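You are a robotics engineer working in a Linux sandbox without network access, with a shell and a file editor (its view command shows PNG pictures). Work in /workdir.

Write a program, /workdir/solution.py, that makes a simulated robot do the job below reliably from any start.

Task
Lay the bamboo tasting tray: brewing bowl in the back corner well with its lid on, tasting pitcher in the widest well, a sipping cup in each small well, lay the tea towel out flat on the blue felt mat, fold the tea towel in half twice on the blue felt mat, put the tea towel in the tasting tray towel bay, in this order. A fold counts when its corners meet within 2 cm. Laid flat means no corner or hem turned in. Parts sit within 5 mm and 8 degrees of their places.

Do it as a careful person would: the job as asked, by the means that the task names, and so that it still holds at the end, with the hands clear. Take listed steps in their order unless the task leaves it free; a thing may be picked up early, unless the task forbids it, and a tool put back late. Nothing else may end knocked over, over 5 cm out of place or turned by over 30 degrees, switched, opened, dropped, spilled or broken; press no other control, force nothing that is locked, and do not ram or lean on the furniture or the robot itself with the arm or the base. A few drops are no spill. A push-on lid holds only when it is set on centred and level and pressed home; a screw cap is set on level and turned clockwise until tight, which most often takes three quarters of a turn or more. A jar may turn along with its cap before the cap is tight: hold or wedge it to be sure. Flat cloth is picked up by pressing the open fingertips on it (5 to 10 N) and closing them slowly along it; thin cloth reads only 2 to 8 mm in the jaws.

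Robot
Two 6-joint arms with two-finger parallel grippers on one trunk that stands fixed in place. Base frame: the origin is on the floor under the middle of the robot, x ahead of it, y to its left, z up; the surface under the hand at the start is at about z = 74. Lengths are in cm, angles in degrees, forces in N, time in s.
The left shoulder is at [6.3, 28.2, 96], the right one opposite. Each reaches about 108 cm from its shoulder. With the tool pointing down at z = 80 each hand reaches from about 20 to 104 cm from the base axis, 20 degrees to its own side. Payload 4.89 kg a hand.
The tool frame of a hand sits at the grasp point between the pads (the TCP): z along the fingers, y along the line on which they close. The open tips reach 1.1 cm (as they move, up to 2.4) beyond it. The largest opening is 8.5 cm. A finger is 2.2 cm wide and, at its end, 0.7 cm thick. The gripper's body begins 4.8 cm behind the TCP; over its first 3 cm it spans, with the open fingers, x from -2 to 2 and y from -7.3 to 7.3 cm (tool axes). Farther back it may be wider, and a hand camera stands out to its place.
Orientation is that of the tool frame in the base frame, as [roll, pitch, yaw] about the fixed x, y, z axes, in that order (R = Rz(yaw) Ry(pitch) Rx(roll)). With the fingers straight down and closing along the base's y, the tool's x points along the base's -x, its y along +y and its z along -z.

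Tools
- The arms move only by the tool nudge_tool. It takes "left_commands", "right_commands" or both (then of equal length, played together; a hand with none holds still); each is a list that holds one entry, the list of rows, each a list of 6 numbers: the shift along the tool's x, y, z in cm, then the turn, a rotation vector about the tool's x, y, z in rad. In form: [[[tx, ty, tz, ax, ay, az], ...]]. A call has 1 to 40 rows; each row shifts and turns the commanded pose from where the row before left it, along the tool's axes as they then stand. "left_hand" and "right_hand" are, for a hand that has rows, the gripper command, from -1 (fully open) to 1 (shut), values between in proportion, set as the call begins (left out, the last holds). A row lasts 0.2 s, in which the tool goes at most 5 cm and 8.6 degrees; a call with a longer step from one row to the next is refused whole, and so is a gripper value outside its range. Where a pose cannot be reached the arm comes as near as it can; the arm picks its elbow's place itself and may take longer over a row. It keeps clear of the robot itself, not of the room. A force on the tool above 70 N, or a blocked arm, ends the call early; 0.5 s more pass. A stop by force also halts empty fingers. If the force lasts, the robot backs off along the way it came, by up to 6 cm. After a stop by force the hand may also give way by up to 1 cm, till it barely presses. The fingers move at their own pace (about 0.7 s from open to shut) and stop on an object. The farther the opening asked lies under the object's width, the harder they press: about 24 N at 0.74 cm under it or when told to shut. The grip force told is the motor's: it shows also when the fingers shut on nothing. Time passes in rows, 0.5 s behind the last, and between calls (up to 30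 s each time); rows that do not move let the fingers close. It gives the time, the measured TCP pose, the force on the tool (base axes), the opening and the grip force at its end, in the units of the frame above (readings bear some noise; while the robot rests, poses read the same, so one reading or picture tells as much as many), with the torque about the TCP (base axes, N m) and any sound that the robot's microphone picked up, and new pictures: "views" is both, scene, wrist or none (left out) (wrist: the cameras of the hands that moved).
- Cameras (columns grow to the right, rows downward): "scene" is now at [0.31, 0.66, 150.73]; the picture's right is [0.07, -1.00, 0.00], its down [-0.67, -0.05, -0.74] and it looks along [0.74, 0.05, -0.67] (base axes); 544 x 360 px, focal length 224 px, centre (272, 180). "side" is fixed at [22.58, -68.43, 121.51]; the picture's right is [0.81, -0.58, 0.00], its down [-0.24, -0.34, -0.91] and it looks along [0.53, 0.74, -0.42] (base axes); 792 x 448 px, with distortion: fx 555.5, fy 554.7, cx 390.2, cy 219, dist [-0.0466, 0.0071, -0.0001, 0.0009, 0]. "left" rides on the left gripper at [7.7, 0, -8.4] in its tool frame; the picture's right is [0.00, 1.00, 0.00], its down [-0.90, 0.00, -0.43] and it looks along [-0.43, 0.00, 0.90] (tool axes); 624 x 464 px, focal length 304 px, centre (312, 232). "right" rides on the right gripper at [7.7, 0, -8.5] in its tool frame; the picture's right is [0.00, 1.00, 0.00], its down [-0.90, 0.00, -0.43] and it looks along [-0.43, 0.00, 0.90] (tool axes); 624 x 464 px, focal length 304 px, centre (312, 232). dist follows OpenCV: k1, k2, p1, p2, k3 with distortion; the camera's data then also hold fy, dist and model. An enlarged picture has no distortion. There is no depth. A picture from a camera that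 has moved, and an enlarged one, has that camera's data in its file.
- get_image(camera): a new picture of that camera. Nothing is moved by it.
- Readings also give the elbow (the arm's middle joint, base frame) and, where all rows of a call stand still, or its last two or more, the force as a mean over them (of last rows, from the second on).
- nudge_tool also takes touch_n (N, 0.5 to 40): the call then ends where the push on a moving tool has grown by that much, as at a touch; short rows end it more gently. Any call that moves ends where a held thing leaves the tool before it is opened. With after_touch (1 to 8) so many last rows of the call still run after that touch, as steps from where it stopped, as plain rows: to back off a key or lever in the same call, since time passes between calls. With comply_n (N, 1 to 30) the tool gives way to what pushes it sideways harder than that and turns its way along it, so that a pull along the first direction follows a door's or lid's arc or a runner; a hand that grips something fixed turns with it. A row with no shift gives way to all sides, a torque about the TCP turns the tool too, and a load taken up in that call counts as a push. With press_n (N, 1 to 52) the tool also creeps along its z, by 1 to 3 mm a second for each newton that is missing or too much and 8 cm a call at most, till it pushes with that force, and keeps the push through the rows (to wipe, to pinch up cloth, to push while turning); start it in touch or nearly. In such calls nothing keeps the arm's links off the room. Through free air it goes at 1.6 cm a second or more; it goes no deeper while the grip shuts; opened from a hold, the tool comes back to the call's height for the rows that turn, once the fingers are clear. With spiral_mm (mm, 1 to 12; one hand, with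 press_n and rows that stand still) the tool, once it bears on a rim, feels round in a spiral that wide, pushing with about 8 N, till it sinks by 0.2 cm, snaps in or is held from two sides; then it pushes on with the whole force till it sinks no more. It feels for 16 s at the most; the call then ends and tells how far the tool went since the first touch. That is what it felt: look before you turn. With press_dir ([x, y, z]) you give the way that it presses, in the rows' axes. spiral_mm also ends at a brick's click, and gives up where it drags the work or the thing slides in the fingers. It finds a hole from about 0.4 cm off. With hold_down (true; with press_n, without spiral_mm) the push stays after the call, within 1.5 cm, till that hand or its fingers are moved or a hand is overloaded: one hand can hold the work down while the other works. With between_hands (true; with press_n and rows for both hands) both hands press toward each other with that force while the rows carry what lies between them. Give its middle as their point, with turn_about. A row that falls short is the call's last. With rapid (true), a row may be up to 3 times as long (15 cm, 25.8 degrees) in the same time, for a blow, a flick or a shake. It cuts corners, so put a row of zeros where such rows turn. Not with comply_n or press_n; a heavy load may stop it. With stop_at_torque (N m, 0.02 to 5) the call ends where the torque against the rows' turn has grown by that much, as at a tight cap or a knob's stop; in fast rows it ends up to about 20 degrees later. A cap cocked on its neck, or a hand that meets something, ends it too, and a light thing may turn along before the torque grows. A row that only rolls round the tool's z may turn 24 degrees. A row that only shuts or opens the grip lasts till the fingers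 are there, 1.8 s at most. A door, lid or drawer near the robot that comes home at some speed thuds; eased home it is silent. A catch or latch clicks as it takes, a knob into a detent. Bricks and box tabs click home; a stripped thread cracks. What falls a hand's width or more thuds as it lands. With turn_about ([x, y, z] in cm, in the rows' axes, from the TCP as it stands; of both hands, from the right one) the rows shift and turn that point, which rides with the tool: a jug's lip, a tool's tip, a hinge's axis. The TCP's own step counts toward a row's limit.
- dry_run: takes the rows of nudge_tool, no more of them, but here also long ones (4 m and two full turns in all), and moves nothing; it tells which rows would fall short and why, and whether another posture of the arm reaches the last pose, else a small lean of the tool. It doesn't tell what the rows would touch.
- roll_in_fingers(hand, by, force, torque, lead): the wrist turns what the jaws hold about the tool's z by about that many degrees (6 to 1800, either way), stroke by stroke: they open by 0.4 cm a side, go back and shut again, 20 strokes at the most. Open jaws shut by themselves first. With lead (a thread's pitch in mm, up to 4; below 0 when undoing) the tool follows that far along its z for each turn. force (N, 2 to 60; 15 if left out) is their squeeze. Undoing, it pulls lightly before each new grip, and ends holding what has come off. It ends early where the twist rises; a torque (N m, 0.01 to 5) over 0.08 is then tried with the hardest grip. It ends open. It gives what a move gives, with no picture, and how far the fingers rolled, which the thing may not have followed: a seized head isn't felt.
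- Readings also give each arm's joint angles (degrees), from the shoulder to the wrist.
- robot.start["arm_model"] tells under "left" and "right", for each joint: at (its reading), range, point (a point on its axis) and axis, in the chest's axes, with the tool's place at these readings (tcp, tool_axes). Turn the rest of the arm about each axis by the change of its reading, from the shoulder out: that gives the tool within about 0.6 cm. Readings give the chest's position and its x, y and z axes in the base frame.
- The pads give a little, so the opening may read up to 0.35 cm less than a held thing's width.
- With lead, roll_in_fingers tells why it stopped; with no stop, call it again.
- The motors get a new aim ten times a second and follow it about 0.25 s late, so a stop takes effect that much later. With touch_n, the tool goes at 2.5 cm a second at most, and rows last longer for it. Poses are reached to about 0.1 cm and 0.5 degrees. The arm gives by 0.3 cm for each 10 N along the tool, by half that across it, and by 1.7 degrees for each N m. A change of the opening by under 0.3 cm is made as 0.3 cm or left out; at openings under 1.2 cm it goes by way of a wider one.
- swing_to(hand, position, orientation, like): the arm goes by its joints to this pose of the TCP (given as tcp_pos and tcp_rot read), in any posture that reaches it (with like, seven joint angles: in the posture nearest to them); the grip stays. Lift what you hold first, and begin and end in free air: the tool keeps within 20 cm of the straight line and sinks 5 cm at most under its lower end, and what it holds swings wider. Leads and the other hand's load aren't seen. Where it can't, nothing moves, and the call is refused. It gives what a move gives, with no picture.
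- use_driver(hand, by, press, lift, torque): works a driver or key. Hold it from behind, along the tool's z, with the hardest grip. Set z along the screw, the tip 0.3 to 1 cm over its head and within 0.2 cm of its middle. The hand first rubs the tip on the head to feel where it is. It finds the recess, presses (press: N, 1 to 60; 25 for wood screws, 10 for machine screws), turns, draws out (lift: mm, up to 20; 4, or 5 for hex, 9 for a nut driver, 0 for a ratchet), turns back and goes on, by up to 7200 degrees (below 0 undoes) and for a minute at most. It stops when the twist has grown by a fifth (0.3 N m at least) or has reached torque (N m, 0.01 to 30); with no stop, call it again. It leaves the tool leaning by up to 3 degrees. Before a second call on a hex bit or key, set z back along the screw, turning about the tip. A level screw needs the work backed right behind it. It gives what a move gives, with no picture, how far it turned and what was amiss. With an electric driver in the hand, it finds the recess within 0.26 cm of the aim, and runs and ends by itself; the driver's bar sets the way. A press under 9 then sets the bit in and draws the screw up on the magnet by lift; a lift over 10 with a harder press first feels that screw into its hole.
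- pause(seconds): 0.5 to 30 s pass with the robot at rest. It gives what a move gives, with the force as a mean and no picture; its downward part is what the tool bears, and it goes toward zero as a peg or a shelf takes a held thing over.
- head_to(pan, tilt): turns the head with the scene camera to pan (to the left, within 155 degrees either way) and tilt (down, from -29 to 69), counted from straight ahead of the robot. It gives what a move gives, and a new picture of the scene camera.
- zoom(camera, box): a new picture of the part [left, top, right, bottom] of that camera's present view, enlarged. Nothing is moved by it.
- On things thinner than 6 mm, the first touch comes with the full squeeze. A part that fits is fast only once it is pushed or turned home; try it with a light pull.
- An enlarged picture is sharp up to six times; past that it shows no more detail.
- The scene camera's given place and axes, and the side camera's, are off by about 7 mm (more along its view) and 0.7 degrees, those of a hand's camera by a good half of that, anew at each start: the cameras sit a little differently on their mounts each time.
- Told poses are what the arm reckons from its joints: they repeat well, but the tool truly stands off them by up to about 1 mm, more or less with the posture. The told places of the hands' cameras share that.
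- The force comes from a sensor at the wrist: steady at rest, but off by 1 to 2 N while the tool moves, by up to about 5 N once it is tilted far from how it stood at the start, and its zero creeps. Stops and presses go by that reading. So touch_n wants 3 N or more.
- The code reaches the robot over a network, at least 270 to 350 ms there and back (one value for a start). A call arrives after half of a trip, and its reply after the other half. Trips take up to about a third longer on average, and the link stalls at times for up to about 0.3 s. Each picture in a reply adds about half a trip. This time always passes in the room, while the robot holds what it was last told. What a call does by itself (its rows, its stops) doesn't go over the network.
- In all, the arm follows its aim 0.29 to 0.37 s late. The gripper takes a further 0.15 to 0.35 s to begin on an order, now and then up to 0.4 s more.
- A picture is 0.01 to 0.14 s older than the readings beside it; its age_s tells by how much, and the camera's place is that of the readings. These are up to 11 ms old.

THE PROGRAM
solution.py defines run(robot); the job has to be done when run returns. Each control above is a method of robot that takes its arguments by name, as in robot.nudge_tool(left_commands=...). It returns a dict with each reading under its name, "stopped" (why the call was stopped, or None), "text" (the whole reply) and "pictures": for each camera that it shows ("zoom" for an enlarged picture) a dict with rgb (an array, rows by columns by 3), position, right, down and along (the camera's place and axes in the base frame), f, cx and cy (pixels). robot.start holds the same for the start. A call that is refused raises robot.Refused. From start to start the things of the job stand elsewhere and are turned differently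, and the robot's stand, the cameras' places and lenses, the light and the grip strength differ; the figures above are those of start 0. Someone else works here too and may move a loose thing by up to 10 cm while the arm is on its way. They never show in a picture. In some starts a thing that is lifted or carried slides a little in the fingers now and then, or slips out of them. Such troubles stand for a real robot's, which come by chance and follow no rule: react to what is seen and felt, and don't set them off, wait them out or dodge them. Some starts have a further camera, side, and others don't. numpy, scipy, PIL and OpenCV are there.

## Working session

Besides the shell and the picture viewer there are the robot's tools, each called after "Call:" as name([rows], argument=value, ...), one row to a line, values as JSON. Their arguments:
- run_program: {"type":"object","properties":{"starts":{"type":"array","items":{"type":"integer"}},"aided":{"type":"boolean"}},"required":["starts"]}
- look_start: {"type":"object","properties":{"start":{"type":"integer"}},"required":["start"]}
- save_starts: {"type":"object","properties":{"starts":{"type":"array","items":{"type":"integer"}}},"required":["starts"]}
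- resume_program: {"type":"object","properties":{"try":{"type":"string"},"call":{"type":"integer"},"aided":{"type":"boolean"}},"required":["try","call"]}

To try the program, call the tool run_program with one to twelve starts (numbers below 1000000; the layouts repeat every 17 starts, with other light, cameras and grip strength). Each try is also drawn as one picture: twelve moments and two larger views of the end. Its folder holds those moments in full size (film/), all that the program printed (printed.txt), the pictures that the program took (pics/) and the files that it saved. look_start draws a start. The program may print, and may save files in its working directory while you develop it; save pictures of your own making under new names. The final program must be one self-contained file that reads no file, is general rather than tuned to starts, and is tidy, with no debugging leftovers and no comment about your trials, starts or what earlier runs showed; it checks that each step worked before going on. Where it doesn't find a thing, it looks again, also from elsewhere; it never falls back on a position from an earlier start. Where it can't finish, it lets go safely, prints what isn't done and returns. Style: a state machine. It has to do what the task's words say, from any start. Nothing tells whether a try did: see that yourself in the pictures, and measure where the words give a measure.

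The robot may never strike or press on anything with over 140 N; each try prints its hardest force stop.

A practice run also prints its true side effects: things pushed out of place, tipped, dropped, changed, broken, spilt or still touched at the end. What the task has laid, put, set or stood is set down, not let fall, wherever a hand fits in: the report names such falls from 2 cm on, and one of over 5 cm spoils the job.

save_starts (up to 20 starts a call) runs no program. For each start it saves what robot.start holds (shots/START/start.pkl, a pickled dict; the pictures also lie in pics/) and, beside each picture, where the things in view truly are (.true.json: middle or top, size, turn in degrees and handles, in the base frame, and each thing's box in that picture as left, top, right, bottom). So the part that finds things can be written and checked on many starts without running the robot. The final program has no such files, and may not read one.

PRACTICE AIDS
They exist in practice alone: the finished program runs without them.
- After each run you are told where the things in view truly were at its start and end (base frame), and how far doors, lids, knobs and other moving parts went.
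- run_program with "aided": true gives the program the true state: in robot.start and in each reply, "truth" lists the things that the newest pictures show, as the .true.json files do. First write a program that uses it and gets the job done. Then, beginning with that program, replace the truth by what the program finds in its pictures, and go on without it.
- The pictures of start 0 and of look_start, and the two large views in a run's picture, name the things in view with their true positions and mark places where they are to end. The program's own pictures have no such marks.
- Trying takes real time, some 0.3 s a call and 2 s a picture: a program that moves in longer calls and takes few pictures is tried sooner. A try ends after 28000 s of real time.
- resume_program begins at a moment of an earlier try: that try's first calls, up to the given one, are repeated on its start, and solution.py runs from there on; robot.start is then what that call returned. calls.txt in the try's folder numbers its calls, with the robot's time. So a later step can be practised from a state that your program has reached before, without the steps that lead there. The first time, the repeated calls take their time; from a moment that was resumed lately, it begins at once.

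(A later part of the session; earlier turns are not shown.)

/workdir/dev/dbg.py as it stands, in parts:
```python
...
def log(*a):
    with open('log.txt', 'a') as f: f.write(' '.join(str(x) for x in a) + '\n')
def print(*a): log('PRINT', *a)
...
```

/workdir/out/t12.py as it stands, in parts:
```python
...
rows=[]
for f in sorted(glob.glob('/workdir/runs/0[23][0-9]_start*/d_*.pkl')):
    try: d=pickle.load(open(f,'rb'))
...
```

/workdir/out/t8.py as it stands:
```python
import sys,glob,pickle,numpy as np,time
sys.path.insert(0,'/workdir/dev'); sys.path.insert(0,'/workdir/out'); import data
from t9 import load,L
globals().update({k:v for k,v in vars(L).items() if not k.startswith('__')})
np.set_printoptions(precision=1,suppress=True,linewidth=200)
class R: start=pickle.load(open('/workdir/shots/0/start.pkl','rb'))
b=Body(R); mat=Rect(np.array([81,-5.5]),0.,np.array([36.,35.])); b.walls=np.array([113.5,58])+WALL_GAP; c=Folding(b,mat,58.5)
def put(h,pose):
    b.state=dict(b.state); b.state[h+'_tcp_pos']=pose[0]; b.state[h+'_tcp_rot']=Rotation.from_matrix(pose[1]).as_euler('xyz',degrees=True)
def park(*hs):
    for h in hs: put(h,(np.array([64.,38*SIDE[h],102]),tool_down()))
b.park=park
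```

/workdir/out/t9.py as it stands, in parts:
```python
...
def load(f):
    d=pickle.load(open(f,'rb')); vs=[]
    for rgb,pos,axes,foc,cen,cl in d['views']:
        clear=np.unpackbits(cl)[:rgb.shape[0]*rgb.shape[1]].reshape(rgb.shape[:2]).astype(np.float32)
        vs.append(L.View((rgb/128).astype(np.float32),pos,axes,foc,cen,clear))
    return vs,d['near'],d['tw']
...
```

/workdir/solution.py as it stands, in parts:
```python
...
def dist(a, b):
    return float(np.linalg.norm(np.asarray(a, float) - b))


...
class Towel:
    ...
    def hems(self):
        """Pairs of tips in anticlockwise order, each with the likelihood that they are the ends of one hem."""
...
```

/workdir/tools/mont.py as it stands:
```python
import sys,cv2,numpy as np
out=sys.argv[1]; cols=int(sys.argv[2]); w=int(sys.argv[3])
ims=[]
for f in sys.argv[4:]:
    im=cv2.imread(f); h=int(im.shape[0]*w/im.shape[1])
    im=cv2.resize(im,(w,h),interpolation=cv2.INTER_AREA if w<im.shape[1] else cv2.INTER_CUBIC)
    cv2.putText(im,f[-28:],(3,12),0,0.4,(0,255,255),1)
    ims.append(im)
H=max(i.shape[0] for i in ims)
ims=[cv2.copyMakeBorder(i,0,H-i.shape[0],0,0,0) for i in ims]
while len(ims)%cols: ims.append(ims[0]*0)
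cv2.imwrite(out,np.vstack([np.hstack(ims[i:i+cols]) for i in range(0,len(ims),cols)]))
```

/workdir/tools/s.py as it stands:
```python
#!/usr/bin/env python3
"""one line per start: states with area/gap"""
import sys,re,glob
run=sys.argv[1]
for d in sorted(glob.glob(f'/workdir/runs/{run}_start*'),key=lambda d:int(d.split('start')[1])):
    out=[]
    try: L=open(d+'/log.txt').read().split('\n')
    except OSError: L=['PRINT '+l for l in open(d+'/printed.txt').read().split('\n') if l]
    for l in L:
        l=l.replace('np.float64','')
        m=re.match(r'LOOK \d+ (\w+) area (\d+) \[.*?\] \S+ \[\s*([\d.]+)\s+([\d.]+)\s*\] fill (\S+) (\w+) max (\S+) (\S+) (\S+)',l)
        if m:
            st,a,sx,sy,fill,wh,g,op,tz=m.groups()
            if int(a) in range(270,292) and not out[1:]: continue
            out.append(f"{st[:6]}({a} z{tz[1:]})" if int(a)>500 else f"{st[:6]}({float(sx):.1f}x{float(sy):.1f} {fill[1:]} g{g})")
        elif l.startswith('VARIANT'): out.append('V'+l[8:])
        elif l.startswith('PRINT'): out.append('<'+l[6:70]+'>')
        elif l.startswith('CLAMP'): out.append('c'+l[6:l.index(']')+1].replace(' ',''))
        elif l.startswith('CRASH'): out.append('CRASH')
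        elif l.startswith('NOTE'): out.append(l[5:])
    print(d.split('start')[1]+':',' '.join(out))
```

```bash
cd /workdir && python3 - <<'E'
s=open('tools/s.py').read()
s=s.replace("    print(d.split","    out=[o for i,o in enumerate(out) if i==0 or o!=out[i-1]]\n    print(d.split")
open('tools/s.py','w').write(s)
E
cat out/t14.py | head -20; python3 - <<'E'
import re,glob,numpy as np,ast
np.set_printoptions(precision=1,suppress=True,linewidth=200)
for s in (73,74,75,77,79,80,82,83,84):
    print(s)
    for l in open(f'/workdir/runs/037_start{s}/log.txt'):
        l=l.replace('np.float64','')
        if l.startswith('NOTE ||'): break
        if l.startswith('LOOK') and l.split()[2] in('fold_once','slide_strip','fold_again','push_square','stow_square','inspect_tray'):
            O=np.array(ast.literal_eval(l[l.rindex('[['):])); print('  ',l.split()[2][:8].ljust(8),str(O.tolist()).replace(' ',''))
E
```

```text
import re,sys,glob,numpy as np
np.set_printoptions(precision=1,suppress=True,linewidth=220)
for d in sorted(glob.glob(f'runs/{sys.argv[1]}_start*'),key=lambda d:int(d.split('start')[1])):
    print('==',d)
    for l in open(d+'/log.txt'):
        l=l.replace('np.float64','')
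        if l.startswith('OVER'): print('   ',l.strip()[:150])
        m=re.match(r'LOOK \d+ (push_square|stow_square|end|slide_strip) .*(\[\[.*\]\])',l)
        if m:
            O=np.array(eval(m.group(2))); print(m.group(1)[:5],(O-O[3]).tolist().__repr__()[:0],' '.join(str(o) for o in O-O[3])[:-12])
73
   fold_onc [[64.7,8.8,74.5],[91.9,9.1,74.5],[91.5,-20.5,74.5],[64.4,-19.6,74.5]]
   slide_st [[63.9,-12.0,74.5],[64.1,-11.6,74.5],[93.7,-11.2,74.7],[93.5,-12.1,74.5]]
   fold_aga [[57.0,-11.4,71.5],[57.4,-11.6,71.5],[85.2,-11.0,74.7],[84.9,-11.5,74.5]]
   push_squ [[66.8,-13.7,75.0],[66.5,-13.6,74.9],[66.7,-13.3,74.7],[66.7,-13.4,74.6]]
   stow_squ [[56.2,-11.9,71.5],[56.6,-11.9,71.2],[57.3,-11.6,71.1],[57.5,-11.5,70.9]]
74
   fold_onc [[94.9,7.6,74.5],[94.8,-19.9,74.5],[65.4,-19.6,74.5],[65.4,6.2,75.1]]
   slide_st [[64.6,-13.1,74.6],[92.2,-12.2,74.5],[92.5,-13.0,74.6],[65.5,-13.2,75.2]]
   fold_aga [[56.6,-12.7,72.0],[83.2,-11.6,74.5],[83.6,-11.6,74.7],[56.5,-12.5,74.1]]
   push_squ [[66.0,-11.8,75.0],[66.9,-11.7,74.7],[66.9,-11.8,74.5],[68.0,-11.2,75.8]]
   stow_squ [[55.5,-13.0,72.6],[56.4,-12.8,73.0],[56.7,-13.0,72.8],[56.4,-12.1,74.4]]
   inspect_ [[65.2,20.4,75.2],[66.1,20.5,74.9],[66.1,20.3,74.7],[66.9,21.1,76.1]]
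75
   fold_onc [[94.7,7.0,74.5],[94.7,-20.6,74.5],[65.3,-20.1,74.5],[65.0,6.1,74.6]]
   slide_st [[64.5,-13.1,74.5],[92.2,-12.4,74.5],[92.5,-13.1,74.6],[65.1,-13.3,74.8]]
   fold_aga [[56.7,-12.9,71.9],[83.3,-11.8,74.5],[83.5,-11.9,74.7],[56.6,-13.0,73.2]]
   push_squ [[65.8,-10.7,74.7],[66.7,-11.2,74.7],[66.6,-11.1,74.5],[66.9,-11.0,75.2]]
   stow_squ [[56.0,-11.7,71.3],[56.6,-12.1,72.2],[56.7,-12.1,72.1],[56.1,-11.9,72.6]]
   stow_squ [[56.3,-11.8,71.0],[56.7,-12.1,72.1],[57.0,-12.1,71.9],[56.0,-11.9,72.2]]
77
   fold_onc [[94.9,6.9,74.5],[94.8,-20.6,74.5],[65.4,-20.2,74.5],[65.1,5.9,74.6]]
   slide_st [[64.5,-13.0,74.5],[92.2,-12.7,74.5],[92.5,-13.2,74.6],[65.1,-13.3,74.7]]
   fold_aga [[56.7,-12.7,72.0],[83.3,-11.3,74.5],[83.7,-11.2,74.6],[56.5,-12.8,73.3]]
   push_squ [[65.7,-11.1,74.5],[67.2,-11.3,74.7],[67.0,-11.2,74.5],[66.5,-11.3,75.0]]
   stow_squ [[56.3,-12.3,70.5],[56.7,-12.3,72.0],[56.8,-12.2,71.8],[56.0,-12.4,71.6]]
   inspect_ [[66.6,19.9,74.7],[67.8,19.6,74.9],[67.7,19.7,74.7],[67.2,19.5,75.3]]
79
   fold_onc [[92.8,9.1,74.5],[95.1,-17.8,74.5],[65.8,-19.6,74.5],[64.4,5.5,74.5]]
   slide_st [[64.6,-12.8,75.0],[92.0,-12.7,74.9],[92.3,-13.0,75.2],[65.2,-13.0,74.8]]
   fold_aga [[56.1,-12.6,73.3],[83.4,-11.8,75.0],[83.7,-11.6,75.1],[56.7,-12.6,73.6]]
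   push_squ [[65.8,-11.2,75.0],[67.3,-11.3,74.5],[66.8,-10.6,74.5],[67.2,-11.2,75.0]]
   stow_squ [[55.5,-12.6,72.7],[57.4,-12.5,73.0],[57.2,-12.0,72.9],[56.5,-12.5,73.5]]
   inspect_ [[66.7,22.2,75.1],[67.9,22.4,74.7],[67.5,23.1,74.7],[68.0,22.3,75.1]]
80
   fold_onc [[93.7,8.8,74.5],[95.3,-18.6,74.5],[65.8,-20.0,74.5],[64.1,6.3,74.5]]
   slide_st [[64.7,-13.1,74.5],[92.4,-12.6,74.5],[92.7,-13.2,74.6],[65.3,-13.5,74.8]]
   fold_aga [[56.6,-12.8,71.9],[83.1,-12.0,74.5],[83.3,-12.0,74.7],[56.3,-12.9,73.1]]
   push_squ [[65.7,-10.7,74.7],[66.5,-11.0,74.7],[66.5,-10.9,74.5],[66.6,-11.0,75.0]]
   stow_squ [[55.9,-11.7,71.6],[56.4,-11.8,72.3],[56.6,-11.8,72.1],[55.9,-11.9,72.8]]
82
   fold_onc [[93.7,8.7,74.5],[95.3,-18.8,74.5],[65.7,-20.2,74.5],[64.2,6.3,74.6]]
   slide_st [[64.6,-13.2,74.5],[92.4,-12.7,74.5],[92.6,-13.4,74.6],[65.1,-13.5,74.8]]
   fold_aga [[56.5,-12.9,71.8],[83.1,-12.0,74.5],[83.3,-12.1,74.7],[56.3,-12.9,73.1]]
   push_squ [[65.6,-10.4,74.7],[66.7,-11.2,74.7],[66.4,-11.1,74.5],[66.5,-10.8,75.0]]
   stow_squ [[56.2,-11.5,71.0],[56.6,-12.1,72.2],[56.8,-12.1,71.9],[56.1,-11.8,72.1]]
   inspect_ [[64.2,22.8,74.7],[65.5,22.4,74.9],[65.4,22.3,74.7],[64.8,22.7,75.4]]
83
   fold_onc [[93.0,8.6,74.5],[95.1,-18.8,74.5],[65.6,-20.1,74.5],[63.9,4.9,74.5]]
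   slide_st [[64.6,-13.2,74.5],[92.2,-12.8,74.5],[92.7,-13.1,74.7],[65.3,-13.3,74.7]]
   fold_aga [[56.6,-12.8,71.9],[83.1,-11.8,74.5],[83.7,-11.2,74.6],[56.3,-12.4,73.9]]
   push_squ [[65.6,-10.9,74.5],[66.9,-11.4,74.6],[66.6,-11.2,74.5],[66.5,-10.9,75.1]]
   stow_squ [[56.0,-11.4,70.1],[56.4,-11.7,71.6],[56.7,-11.6,71.3],[55.9,-11.4,71.2]]
   inspect_ [[65.2,18.1,74.7],[66.7,17.8,74.8],[66.4,17.9,74.7],[66.0,18.0,75.2]]
84
   fold_onc [[93.7,8.5,74.5],[95.2,-18.7,74.5],[65.8,-20.3,74.5],[64.1,6.3,74.5]]
   slide_st [[65.0,-13.1,74.5],[92.6,-12.1,74.5],[92.8,-13.1,74.6],[65.4,-13.5,74.7]]
   fold_aga [[56.7,-12.8,71.9],[83.0,-11.8,74.5],[83.3,-12.1,74.7],[56.3,-12.9,73.0]]
   push_squ [[66.0,-11.0,74.6],[66.9,-11.2,74.7],[66.7,-11.1,74.5],[66.7,-11.2,75.0]]
   stow_squ [[55.9,-11.6,71.3],[56.4,-11.8,72.3],[56.6,-11.8,71.9],[55.9,-11.8,72.3]]
   inspect_ [[63.6,16.6,74.7],[64.7,16.4,74.9],[64.6,16.4,74.7],[64.4,16.3,75.3]]
```

```bash
cd /workdir && for s in 74 83 80; do ls runs/037_start$s/v_*.png | sed -n 2,6p; done > out/l.txt; python3 tools/mont.py out/m.png 5 360 $(cat out/l.txt)
```

```text
(no output)
```

View /workdir/out/m.png

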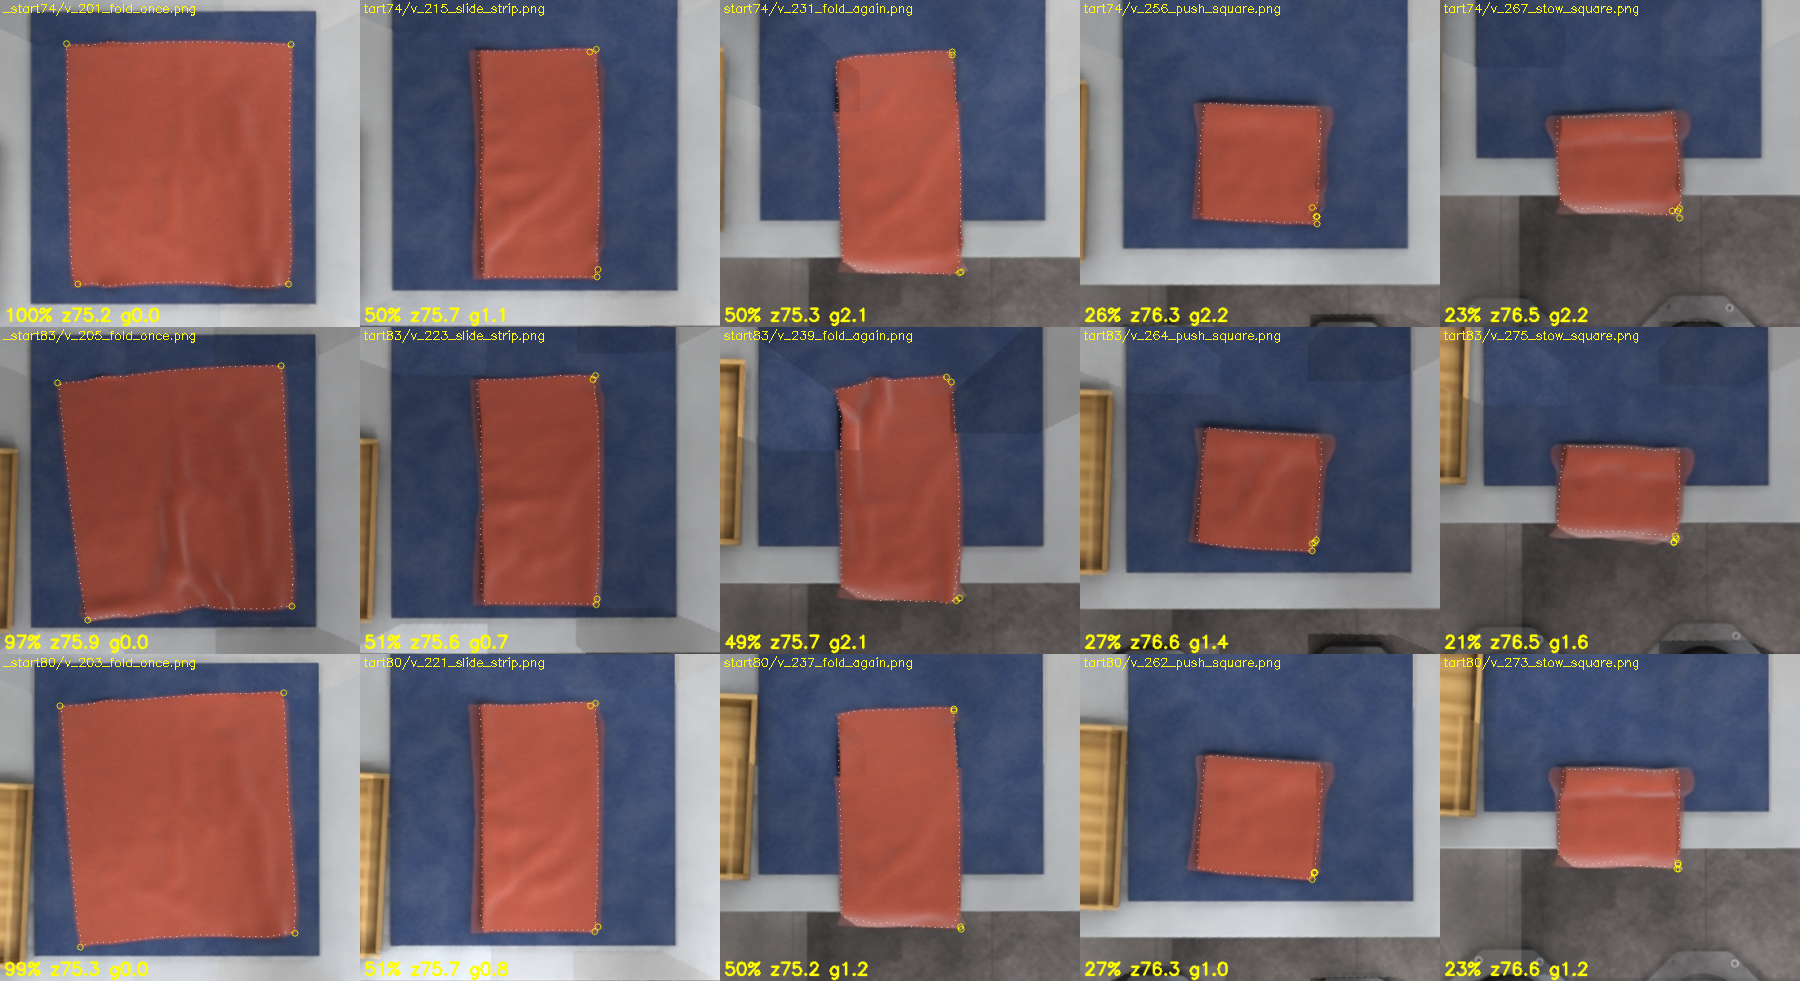

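```bash
cd /workdir && for s in 73 78 81; do ls runs/037_start$s/v_*.png | sed -n 1,5p; done > out/l.txt; python3 tools/mont.py out/m.png 5 360 $(cat out/l.txt); for s in 73 74 75 76 77 78 79 80 81 82 83 84; do echo $s $(grep -m1 -n -A12 "LOOK.*spread_towel" runs/037_start$s/log.txt | grep -m1 -B0 "touch_n" | sed 's/.*}\]//' | sed 's/F\[[^]]*\]//g' | cut -c1-120) $(grep -m1 TOOK runs/037_start$s/log.txt) $(grep -m1 SPAN runs/037_start$s/log.txt | cut -c1-10); done
```

```text
73 l [67.67, -23.81, 77.17] w=3.68 g=0.0 r [72.61, -41.2, 76.75] w=3.55 g=0.1 TOOK [(0.19, 42.9), (0.16, 43.0)] SPAN 20.02
74 l [67.53, -23.83, 77.16] w=3.65 g=0.0 r [72.49, -41.1, 76.76] w=3.69 g=0.0 TOOK [(0.15, 40.6), (0.15, 40.3)] SPAN 18.58
75 l [67.53, -23.74, 77.15] w=3.55 g=0.2 r [72.67, -41.07, 76.75] w=3.65 g=0.1 TOOK [(0.19, 27.5), (0.19, 27.3)] SPAN 19.49
76 l [67.44, -23.88, 77.15] w=3.64 g=0.0 r [72.65, -41.03, 76.78] w=3.67 g=0.0 TOOK [(0.2, 32.0), (0.16, 31.8)] SPAN 19.10
77 l [67.66, -23.81, 77.08] w=3.6 g=0.1 r [72.56, -41.25, 76.73] w=3.6 g=0.1 TOOK [(0.2, 24.4), (0.2, 24.0)] SPAN 19.33
78 l [67.58, -23.89, 77.13] w=3.6 g=0.0 r [72.3, -41.02, 76.78] w=3.6 g=0.0 TOOK [(0.2, 30.8), (0.17, 30.6)] SPAN 18.63
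79 l [67.51, -23.71, 77.19] w=3.64 g=0.1 r [72.53, -41.13, 76.75] w=3.59 g=0.2 TOOK [(0.23, 21.7), (0.21, 22.2)] SPAN 18.42
80 l [67.63, -23.83, 77.08] w=3.65 g=0.0 r [72.64, -41.14, 76.75] w=3.65 g=0.1 TOOK [(0.19, 24.7), (0.16, 24.8)] SPAN 19.05
81 l [68.66, -23.19, 77.16] w=3.63 g=0.0 r [85.56, -35.36, 76.9] w=3.63 g=0.1 TOOK [(0.23, 31.9), (0.2, 31.6)] SPAN 31.79
82 l [67.57, -23.94, 77.18] w=3.6 g=0.1 r [72.47, -41.06, 76.75] w=3.6 g=0.2 TOOK [(0.2, 35.7), (0.15, 35.7)] SPAN 19.34
83 l [67.59, -23.83, 77.17] w=3.65 g=0.1 r [72.57, -41.09, 76.73] w=3.57 g=0.1 TOOK [(0.2, 39.2), (0.17, 39.8)] SPAN 18.72
84 l [67.7, -23.83, 77.1] w=3.64 g=0.2 r [72.47, -40.87, 76.74] w=3.6 g=0.1 TOOK [(0.2, 29.5), (0.15, 29.6)] SPAN 19.57
```

View /workdir/out/m.png

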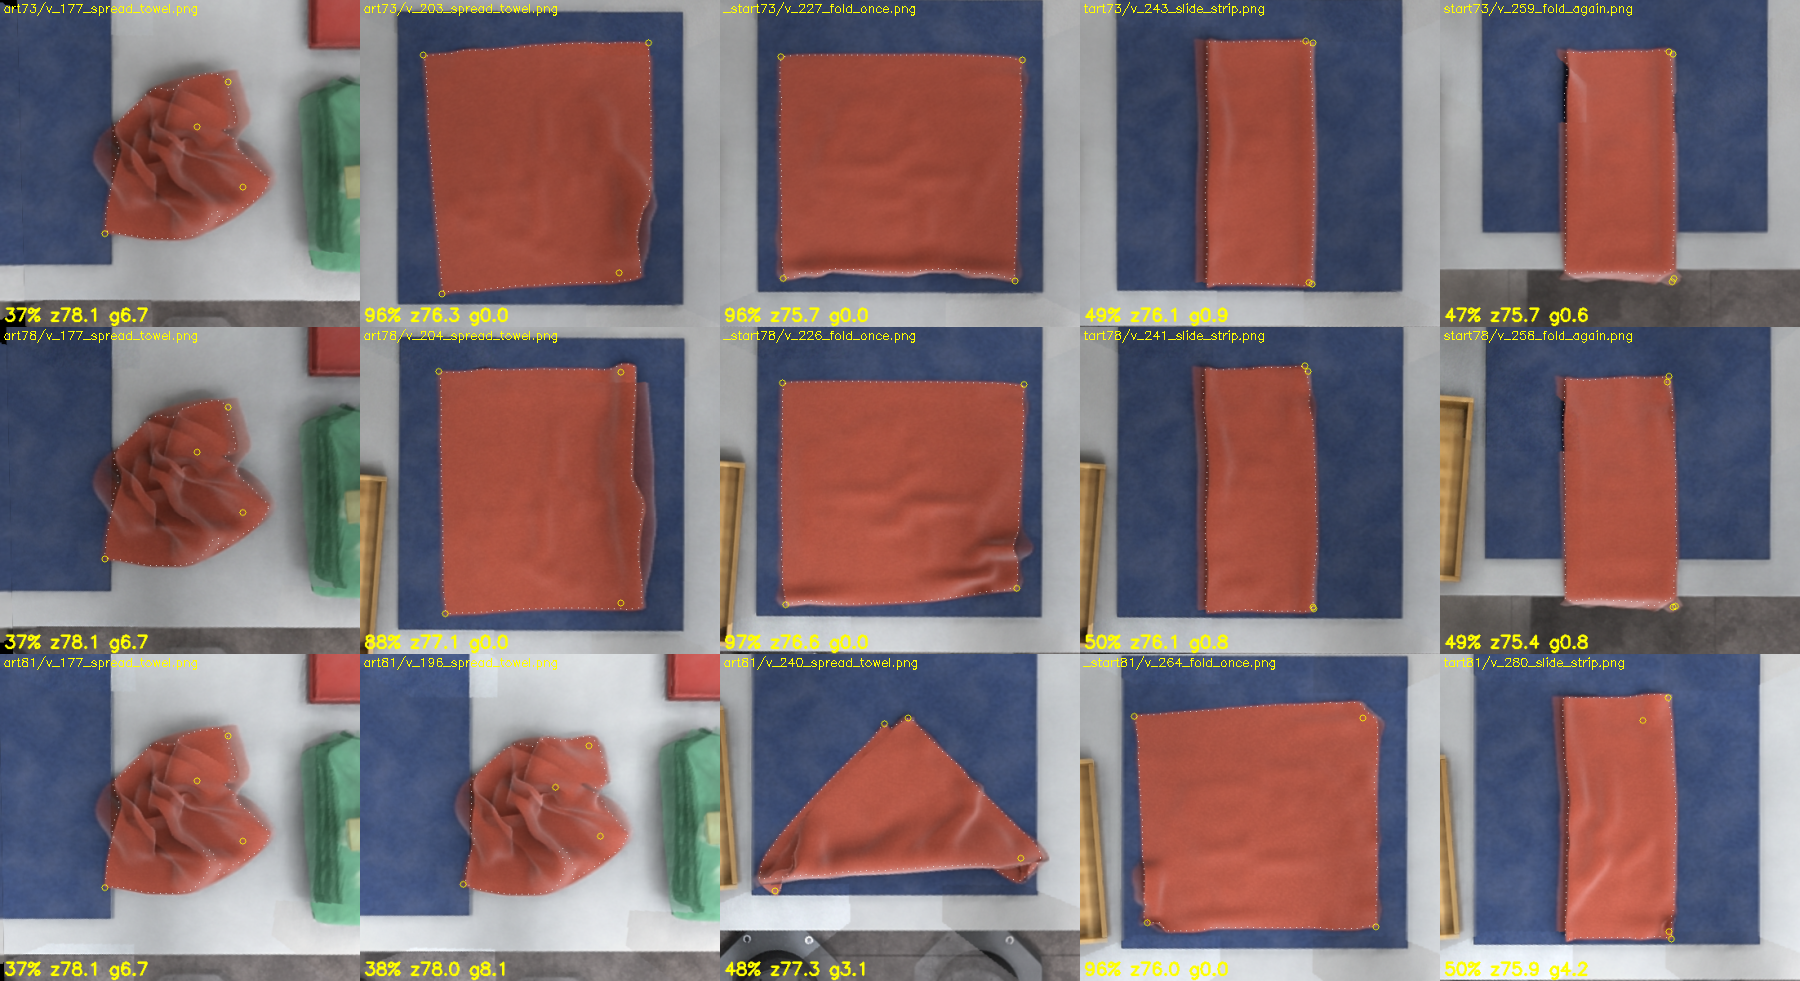

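```bash
cd /workdir && cat out/t9.py; cat > out/t19.py <<'E'
from t8 import *
import glob,os
for run in ('035','037'):
  for d in sorted(glob.glob(f'/workdir/runs/{run}_start*')):
    f=sorted(glob.glob(d+'/d_*.pkl'))[0]
    t=load(f); t=t[0] if isinstance(t,tuple) else t
    print(d[-11:],[(round(m,3),tuple(a.point.round().astype(int).tolist()),tuple(b_.point.round().astype(int).tolist()),round(b_.score,2),round((b_.index-a.index)%len(t.outline)*.25-dist(a.point,b_.point),1)) for m,a,b_ in t.hems()[:3]].__repr__().replace('np.float64','').replace(' ',''))
E
cd out; python3 t19.py; ls ../dev; grep -n "twist\|30" ../runs/032_start0/solution.py | tail -12
```

```text
import sys,glob,pickle,re,numpy as np
sys.path.insert(0,'/workdir/dev'); import data
L=data.lib()
def load(f):
    d=pickle.load(open(f,'rb')); vs=[]
    for rgb,pos,axes,foc,cen,cl in d['views']:
        clear=np.unpackbits(cl)[:rgb.shape[0]*rgb.shape[1]].reshape(rgb.shape[:2]).astype(np.float32)
        vs.append(L.View((rgb/128).astype(np.float32),pos,axes,foc,cen,clear))
    return vs,d['near'],d['tw']
if __name__=='__main__':
  np.set_printoptions(precision=1,suppress=True,linewidth=200)
  class M: centre=np.array([81,-5.5])
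  F=L.Folding(None,M)
  for s in range(12):
    fs=sorted(glob.glob(f'/workdir/runs/029_start{s}/d_*push_square.pkl'))
    if not fs: continue
    vs,near,tw=load(fs[0]); t=L.Towel(vs,near); ln=F.lengths(t)
    O=np.array(tw['own_corners']); print(s,'before: near x',[round(t.extent(y)[0],1) for y in F.lanes(t).values()],'corners x',O[:,0],'z',O[:,2],'len',np.array(list(ln.values())))
    for f in sorted(glob.glob(f'/workdir/runs/029_start{s}/d_*stow_square.pkl'))[:1]:
        vs,near,tw=load(f); t=L.Towel(vs,near); O=np.array(tw['own_corners'])
        print('    far',np.array(list(F.overhangs(t,ln).values())),'vis',np.array([58.5-t.extent(y)[0] for y in F.lanes(t).values()]),'dx',58.5-O[:,0],'dz',O[:,2]-74,'arc',np.hypot(58.5-O[:,0],np.minimum(O[:,2]-74.2,0)),'top',tw['top_z'])
base.py
common.py
data.py
dbg.py
e1.py
e10.py
e11.py
e12.py
e13.py
e14.py
e15.py
e16.py
e17.py
e18.py
e2.py
e3.py
e4.py
e5.py
e6.py
e7.py
e8.py
e9.py
fold1.py
h.py
p6_flip.py
src_030
src_035
src_before_port
tw.py
x.py
x036.py
x2.py
722:        short = 0.09 * (self.kind.bite - 0.8) * max(abs(self.lean) - 30, 0) * unit(lifted(rotation[:, 2], 0.0))
795:        outline = lifted(grip.kind.radius * direction(np.arange(0, 360, 30)).T, 0.9 - grip.kind.bite)
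859:        self.whole = (ndimage.binary_dilation(self.mask, iterations=4) & unseen).sum() < 30
884:        tips = np.nonzero((bend > 30) & (bend == ndimage.maximum_filter1d(bend, 17, mode="wrap")))[0]
956:        return any(part.sum() > 300 and (red != self.mask)[part].mean() > 0.3
1196:        back, splays = direction(lift.line - 90), {hand: (1.5 if hand == lift.near else 0.8) * max(30 - span, 0)
1259:        self.carry([self.held_at(2, 5, -70), self.held_at(6, 18, -30), over_mat(-4, 33, 0), over_mat(17, 33, 0)],
1422:        picture = self.robot.head_to(pan=(-30, 0, 30)[attempt % 3], tilt=45)["pictures"]["scene"]
1462:        for places in (((-1, 8), (5, 24), (9, 41), (-5, 41)), ((-12, -5), (-8, 20), (10, 30), (-8, 48))):
1735:    return int(np.argmin(np.linalg.norm(np.array([[70.15, 30.19, 101.57], [63.51, 34.08, 103.96], [52.51, 30.75, 98.34], [56.02, 32.42, 102.75], [63.52, 26.09, 102.34], [67.89, 40.35, 104.45], [52.42, 29.17, 98.96], [69.75, 31.92, 101.77], [66.79, 31.86, 104.71], [67.82, 31.49, 98.75], [56.86, 23.07, 106.98], [53.35, 32.15, 99.97], [59.67, 20.04, 105.21], [66.89, 32.83, 103.63], [65.36, 34.39, 104.49], [56.09, 25.23, 99.61], [64.35, 37.31, 106.19]]) - robot.start['left_tcp_pos'], axis=1)))
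1757:    r=R_['r']; p=r.zoom(camera=h,box=[192,150,432,330])['pictures']['zoom']; cv2.imwrite('j_%03d_%s_%s.png'%(r.n,name,h[0]),p['rgb'][...,::-1])
1794:    return dict(A=side(90,(0,0),A),P=side(90,(0,0),A,tw=30),M=side(90,(0,0),A,tw=-30),Traceback (most recent call last):
  File "/workdir/out/t19.py", line 7, in <module>
    print(d[-11:],[(round(m,3),tuple(a.point.round().astype(int).tolist()),tuple(b_.point.round().astype(int).tolist()),round(b_.score,2),round((b_.index-a.index)%len(t.outline)*.25-dist(a.point,b_.point),1)) for m,a,b_ in t.hems()[:3]].__repr__().replace('np.float64','').replace(' ',''))
                                                                                                                                                                                                                               ^^^^^^
AttributeError: 'list' object has no attribute 'hems'
```

```bash
cd /workdir && sed -i 's/t=load(f); t=t\[0\] if isinstance(t,tuple) else t/vs,near,tw=load(f); t=Towel(vs,near)/' out/t19.py && cd out && python3 t19.py; sed -n 1768,1815p ../runs/032_start0/solution.py | cut -c1-260
```

```text
/035_start0 [((0.166),(67,-22),(73,-43),(0.33),(1.4)),((0.157),(87,-37),(67,-22),(0.57),(3.9)),((0.023),(73,-43),(87,-37),(0.33),(1.5))]
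/035_start1 [((0.148),(87,-37),(67,-22),(0.58),(4.4)),((0.112),(67,-22),(73,-43),(0.35),(4.2)),((0.023),(73,-43),(87,-37),(0.35),(1.3))]
035_start10 [((0.124),(87,-37),(67,-22),(0.48),(4.4)),((0.111),(67,-22),(73,-43),(0.35),(3.4)),((0.025),(73,-43),(87,-37),(0.35),(1.6))]
035_start11 [((0.133),(87,-37),(67,-22),(0.55),(4.1)),((0.091),(67,-22),(73,-43),(0.31),(4.5)),((0.02),(73,-43),(87,-37),(0.29),(1.4))]
/035_start2 [((0.105),(87,-37),(67,-22),(0.5),(4.7)),((0.081),(67,-22),(73,-43),(0.28),(4.3)),((0.018),(73,-43),(87,-37),(0.29),(1.2))]
/035_start3 [((0.111),(87,-37),(67,-22),(0.44),(4.4)),((0.088),(67,-22),(73,-43),(0.35),(4.3)),((0.023),(73,-43),(87,-37),(0.32),(1.3))]
/035_start4 [((0.098),(86,-37),(67,-22),(0.57),(5.4)),((0.09),(67,-22),(73,-42),(0.26),(3.9)),((0.018),(85,-28),(67,-22),(0.57),(1.6))]
/035_start5 [((0.109),(67,-22),(73,-43),(0.3),(3.9)),((0.1),(87,-37),(67,-22),(0.58),(4.9)),((0.018),(85,-28),(67,-22),(0.58),(1.6))]
/035_start6 [((0.091),(67,-22),(73,-43),(0.32),(4.2)),((0.075),(86,-37),(67,-22),(0.49),(5.1)),((0.015),(84,-28),(67,-22),(0.49),(1.5))]
/035_start7 [((0.14),(87,-37),(67,-22),(0.57),(4.5)),((0.121),(67,-22),(73,-43),(0.38),(4.1)),((0.024),(73,-43),(87,-37),(0.34),(1.4))]
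/035_start8 [((0.147),(87,-37),(67,-22),(0.68),(4.4)),((0.107),(67,-22),(73,-43),(0.3),(4.5)),((0.02),(84,-28),(67,-22),(0.68),(1.5))]
/035_start9 [((0.086),(67,-22),(73,-43),(0.26),(3.7)),((0.083),(87,-37),(67,-22),(0.49),(4.9)),((0.015),(84,-28),(67,-22),(0.49),(1.7))]
037_start73 [((0.094),(86,-37),(67,-22),(0.57),(5.1)),((0.084),(67,-22),(73,-42),(0.25),(4.1)),((0.018),(85,-28),(67,-22),(0.57),(1.3))]
037_start74 [((0.183),(87,-37),(67,-22),(0.62),(3.9)),((0.115),(67,-22),(73,-43),(0.31),(4.0)),((0.024),(73,-43),(87,-37),(0.36),(1.2))]
037_start75 [((0.125),(87,-37),(67,-22),(0.59),(4.3)),((0.111),(67,-22),(73,-43),(0.32),(4.1)),((0.018),(84,-28),(67,-22),(0.59),(1.5))]
037_start76 [((0.176),(67,-22),(73,-43),(0.38),(1.6)),((0.133),(87,-37),(67,-22),(0.56),(4.4)),((0.023),(73,-43),(87,-37),(0.32),(1.3))]
037_start77 [((0.113),(87,-37),(67,-22),(0.61),(4.9)),((0.076),(67,-22),(73,-42),(0.26),(4.8)),((0.018),(84,-28),(67,-22),(0.61),(1.6))]
037_start78 [((0.125),(87,-37),(67,-22),(0.54),(4.1)),((0.069),(67,-22),(73,-42),(0.21),(4.2)),((0.018),(84,-28),(67,-22),(0.54),(1.3))]
037_start79 [((0.112),(67,-22),(73,-43),(0.29),(3.6)),((0.108),(86,-37),(67,-22),(0.57),(4.9)),((0.017),(73,-43),(86,-37),(0.28),(1.0))]
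037_start80 [((0.112),(67,-22),(73,-43),(0.33),(3.8)),((0.111),(87,-37),(67,-22),(0.57),(4.7)),((0.019),(73,-43),(87,-37),(0.28),(1.3))]
037_start81 [((0.126),(87,-37),(67,-22),(0.6),(4.7)),((0.068),(67,-22),(73,-42),(0.25),(5.0)),((0.019),(85,-28),(67,-22),(0.6),(1.6))]
037_start82 [((0.1),(67,-22),(73,-43),(0.35),(3.8)),((0.084),(86,-36),(67,-22),(0.46),(5.0)),((0.017),(73,-43),(86,-36),(0.29),(2.0))]
037_start83 [((0.142),(87,-37),(67,-22),(0.54),(4.2)),((0.111),(67,-22),(73,-43),(0.34),(3.9)),((0.023),(73,-43),(87,-37),(0.33),(1.4))]
037_start84 [((0.09),(86,-36),(67,-22),(0.47),(4.8)),((0.088),(67,-22),(73,-43),(0.31),(4.0)),((0.018),(73,-43),(86,-36),(0.29),(1.9))]
        j=R_['j']; L=j.lengths or dict(left=0,right=0)
        log('OVER',np.round(list(out.values()),2),'top',np.round([s.edge-t.extent(y)[0] for y in s.lanes(t).values()],2),'far',np.round([s.edge+L[h]-t.extent(y)[1] for h,y in s.lanes(t).items()],2),'true',[(round(58.5-p[0],1),round(p[2]-74,1),round(p[1])) for 
        log('NOTE','o%.1f,%.1f'%tuple(out.values()))
wrapm(Cloth,'overhangs',_over)
wrapm(Spreading,'stretch',lambda s,o,t: log('SPAN',o,t))
wrapm(Cloth,'take',lambda s,o,t,P: log('TOOK',[(s.body.opening(h),s.body.squeeze(h)) for h in P]))
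def _insp(s,out):
    snap(s.towel,getattr(out,'__name__','end'))
wrapm(Job,'inspect_towel',_insp)
SKIP_TRAY=False
class Dev(Job):
    def inspect_tray(self):
        if not SKIP_TRAY: return super().inspect_tray()
        self.survey(); self.progress,self.fallback=TRAY_LAID,self.inspect_towel; return self.find_towel
def run(robot):
    r=R_['r']=Spy(robot); R_['v']=which(robot)
    try: j=R_['j']=Dev(r); variant(R_['v'],j); j.run(); log('END',j.progress,dict(j.visits),r.last.get('time_s'))
    except Exception: log('CRASH',traceback.format_exc()[-900:])
def variant(v,j): pass
SKIP_TRAY=True
MOST_VISITS.update(open_out=1,lay_flat=0,fold_once=0)
def lays(s,span,T):
    def side(line,cen,prof,splay=(0,0),tw=0):
        back,al=direction(line-90),direction(line); sp=dict(zip(HANDS,splay))
        return [s.abreast(s.mat.centre+cen+f*back+l*al,z,span,dict(T,right=T['right']+tw*(z>3)),line,splays=sp) for f,z,l in prof]
    A=((22,31,0),(22,29,0),(17,23,0),(-10.5,5,0),(-14.2,1.4,0))
    return dict(A=side(90,(0,0),A),P=side(90,(0,0),A,tw=30),M=side(90,(0,0),A,tw=-30),
           B=side(90,(-1,0),((15,31,0),(12,24,0),(-10.5,5,0),(-14.2,1.4,0))),
           E=side(0,(0,0),((20,31,-6),(16,23,-5.5),(-10.5,5,0),(-14.2,1.4,0)),(0,10)))
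def variant(v,j):
    Spreading.draw_stations=lambda s,lift,span: [] if lift.turns=={'left':180,'right':0} else [s.abreast(s.mat.centre+(90,0),5,20,lift.turns)]
    def open_out(s,towel,lift):
        s.take(towel,lift.pinches); s.carry(s.lift_stations(lift),step=2.5); span=s.stretch(lift.turns); T=lift.turns
        r=R_['r']; V=lays(s,span,T)
        def shot(n):
            if v<3:
                r.head_to(pan=-4,tilt=38); p=r.zoom(camera='scene',box=[200,110,344,250])['pictures']['zoom']; cv2.imwrite('j_%s.png'%n,p['rgb'][...,::-1])
        shot('hang')
        s.body.look('right'); log('HANG',own().tolist(),s.tips('left'),s.tips('right'))
        names='APMBE'; order=[names[(v+k*(1+v//5%4))%5] for k in range(5)]
        for k,n in enumerate(order):
            st=V[n]; line=0 if n=='E' else 90
            hub=[s.abreast(s.mat.centre-(4,0),31,span,T,45,splays=dict(left=0,right=10))]
            try:
                s.carry((hub if line==0 or k and order[k-1]=='E' else [])+st[:1],settle=4)
                s.body.look('right'); log('HUNG',n,own().tolist(),s.tips('left'),s.tips('right'))
                s.carry(st[1:])
            except Trouble as e: log('NOTE',n,'TROUBLE',e); continue
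```

```bash
cd /workdir && python3 tools/s.py 032 | cut -c1-330; sed -n 1815,1830p runs/032_start0/solution.py | cut -c1-240; python3 tools/s.py 033 | cut -c1-150;  python3 tools/s.py 035 | cut -c1-100
```

```text
0: A27/95 P28/96 M27/96 B25/91 E28/95 fold_o(804 z5.9) <Not done: fold the towel in half; fold it in half again; put it >
1: P27/95 M27/96 B27/96 E27/95 A27/97 fold_o(797 z6.1) <Not done: fold the towel in half; fold it in half again; put it >
2: M27/94 B24/83 E28/94 A28/95 P28/95 fold_o(788 z6.2) <Not done: fold the towel in half; fold it in half again; put it >
3: B25/94 E27/96 A28/99 P28/99 M22/89 open_o(720 z5.5) <Not done: lay the towel out flat on the mat; fold the towel in h>
4: E27/95 A27/97 P27/97 M27/97 B27/97 fold_o(806 z6.2) <Not done: fold the towel in half; fold it in half again; put it >
5: A26/93 M27/93 E27/91 P28/96 B27/97 fold_o(803 z5.6) <Not done: fold the towel in half; fold it in half again; put it >
6: P27/94 B27/94 A28/94 M28/94 E28/93 fold_o(791 z5.7) <Not done: fold the towel in half; fold it in half again; put it >
7: M28/95 E28/91 P28/96 B26/94 A28/97 fold_o(813 z5.3) <Not done: fold the towel in half; fold it in half again; put it >
8: B26/89 A28/97 M28/97 E28/95 P27/97 fold_o(805 z5.8) <Not done: fold the towel in half; fold it in half again; put it >
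9: E27/94 P28/96 B27/96 A27/96 M28/96 fold_o(798 z5.9) <Not done: fold the towel in half; fold it in half again; put it >
10: A27/95 B27/95 P28/96 E28/95 M28/96 fold_o(807 z5.4) <Not done: fold the towel in half; fold it in half again; put it >
11: P27/98 E28/97 M28/98 A28/99 B26/95 fold_o(797 z6.5) <Not done: fold the towel in half; fold it in half again; put it >
            except Trouble as e: log('NOTE',n,'TROUBLE',e); continue
            s.body.look('right'); O=own()
            log('LAID',n,O.tolist(),r.tw['lies_open'],r.tw['top_z'])
            log('NOTE','%s%.0f/%.0f'%(n,dist(O[0],O[1]),100*r.tw['lies_open']))
            if k<4: s.carry([st[-2],s.abreast(s.mat.centre-4*direction(line-90)-(line==0)*np.array([6,0]),31,span,T,line,splays=dict(left=0,right=14*(line==0)))],step=2.8)
        s.release(HANDS,5.5); j.towel_place=s.mat.centre
    Spreading.open_out=open_out
0: V0.8 t0,0 fold_o(801 z5.4) slide_(28.1x14.6 .98 g0.7) <slide_strip: no free way for the arm> slide_(28.2x14.6 .97 g0.7) <slide_strip: no free way f
1: V0.35 t0,0 fold_o(801 z5.8) slide_(27.9x14.6 .97 g1.6) <slide_strip: no free way for the arm> slide_(28.1x14.5 .97 g1.6) <slide_strip: no free way 
2: V0.8 t0,0 fold_o(801 z5.5) slide_(28.0x14.8 .97 g0.8) o3.3,3.3 fold_a(27.0x14.8 .96 g1.3) <fold_again: the arm fell short> o3.3,3.3 fold_a(26.5x14.
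3: V0.35 t0,0 spread(613 z7.0) <spread_towel: no free way for the arm> spread(613 z7.0) <spread_towel: no free way for the arm> spread(610 z7.0) <Not 
4: V0.8 t0,0 fold_o(793 z5.6) slide_(28.0x14.8 .98 g0.8) <slide_strip: no free way for the arm> slide_(28.1x14.6 .98 g0.8) <slide_strip: no free way f
5: V0.35 t0,-22 fold_o(789 z5.8) slide_(28.1x14.8 .98 g1.0) <slide_strip: no free way for the arm> slide_(28.3x14.8 .97 g1.0) <slide_strip: no free wa
6: V0.8 t0,0 fold_o(804 z5.6) slide_(28.0x14.8 .98 g0.7) <slide_strip: no free way for the arm> slide_(28.0x14.8 .97 g0.7) <slide_strip: no free way f
7: V0.35 <spread_towel: the fingers did not catch the towel> spread(18.0x21.1 .76 g6.8) t0,0 spread(763 z6.4) <spread_towel: the fingers did not catch
8: V0.8 t0,0 fold_o(795 z5.7) slide_(28.0x14.7 .97 g0.9) <slide_strip: no free way for the arm> slide_(28.2x14.5 .97 g0.9) <slide_strip: no free way f
9: V0.35 t22,0 fold_o(800 z5.7) slide_(27.9x14.7 .98 g1.4) <slide_strip: no free way for the arm> slide_(28.1x14.7 .97 g1.4) <slide_strip: no free way
10: V0.8 t22,0 fold_o(799 z5.5) slide_(28.1x14.8 .97 g0.9) o3.6,3.2 fold_a(27.4x14.9 .95 g1.2) <fold_again: the arm fell short> o3.6,3.2 fold_a(27.0x1
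11: V0.35 t0,0 fold_o(789 z5.9) slide_(28.0x14.6 .98 g1.0) o3.6,3.3 fold_a(27.5x14.8 .95 g1.5) <fold_again: the arm fell short> o3.5,3.4 fold_a(27.4x1
0: V0 rel[29.5 29.3 24.0 z0.4 0.0 top1.5 96] pat[29.5 29.2 24.4 z0.5 0.0 top1.5 96] fold_o(783 z6.0)
1: V20 rel[28.5 29.4 25.5 z0.2 0.0 top1.6 97] pat[29.3 29.4 25.6 z0.0 0.0 top1.4 97] fold_o(784 z5.9
2: V35 rel[28.5 29.1 26.8 z0.1 0.0 top1.3 97] pat[28.5 29.1 26.9 z0.1 0.0 top1.3 97] fold_o(792 z5.8
3: V0 rel[29.0 29.3 25.9 z0.4 0.0 top0.9 98] pat[29.1 29.2 26.2 z0.3 0.0 top0.9 98] fold_o(796 z5.4)
4: V20 rel[28.6 29.3 25.0 z0.0 0.0 top1.6 96] pat[29.1 29.3 25.3 z0.4 0.0 top1.3 97] fold_o(785 z5.8
5: V35 rel[27.5 28.9 26.3 z0.1 0.0 top1.1 97] pat[27.4 28.9 26.4 z0.0 0.0 top0.8 98] fold_o(791 z5.3
6: V0 rel[28.9 29.4 25.3 z0.1 0.0 top1.4 97] pat[28.8 29.3 25.5 z0.1 0.0 top1.0 97] fold_o(781 z5.5)
7: V20 rel[29.0 29.2 25.8 z0.2 0.0 top0.9 98] pat[29.1 29.1 26.0 z0.2 0.0 top0.7 98] fold_o(795 z5.2
8: V35 rel[28.1 28.9 25.6 z0.1 0.0 top1.3 96] pat[28.7 28.8 25.9 z0.0 0.0 top1.2 97] fold_o(787 z5.7
9: V0 rel[29.5 29.0 24.2 z0.9 0.0 top2.6 91] pat[29.5 29.0 24.7 z0.9 0.1 top2.5 91] spread(717 z7.0)
10: V20 rel[29.1 29.5 26.3 z0.2 0.0 top0.9 99] pat[29.2 29.5 26.3 z0.2 0.0 top0.8 99] fold_o(799 z5.
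11: V35 rel[28.1 29.0 26.7 z0.0 0.0 top1.3 98] pat[28.4 29.0 26.6 z0.0 0.0 top1.3 98] fold_o(795 z5.
```

```bash
cd /workdir && for s in 74 77 83 79 84 82; do ls runs/037_start$s/v_*.png | awk '/inspect_tray/{f=1;n=0;next} f{n++; if(n>1&&n<=7)print}' | head -6; done > out/l.txt; wc -l out/l.txt; python3 tools/mont.py out/m.png 6 290 $(cat out/l.txt)
```

```text
36 out/l.txt
```

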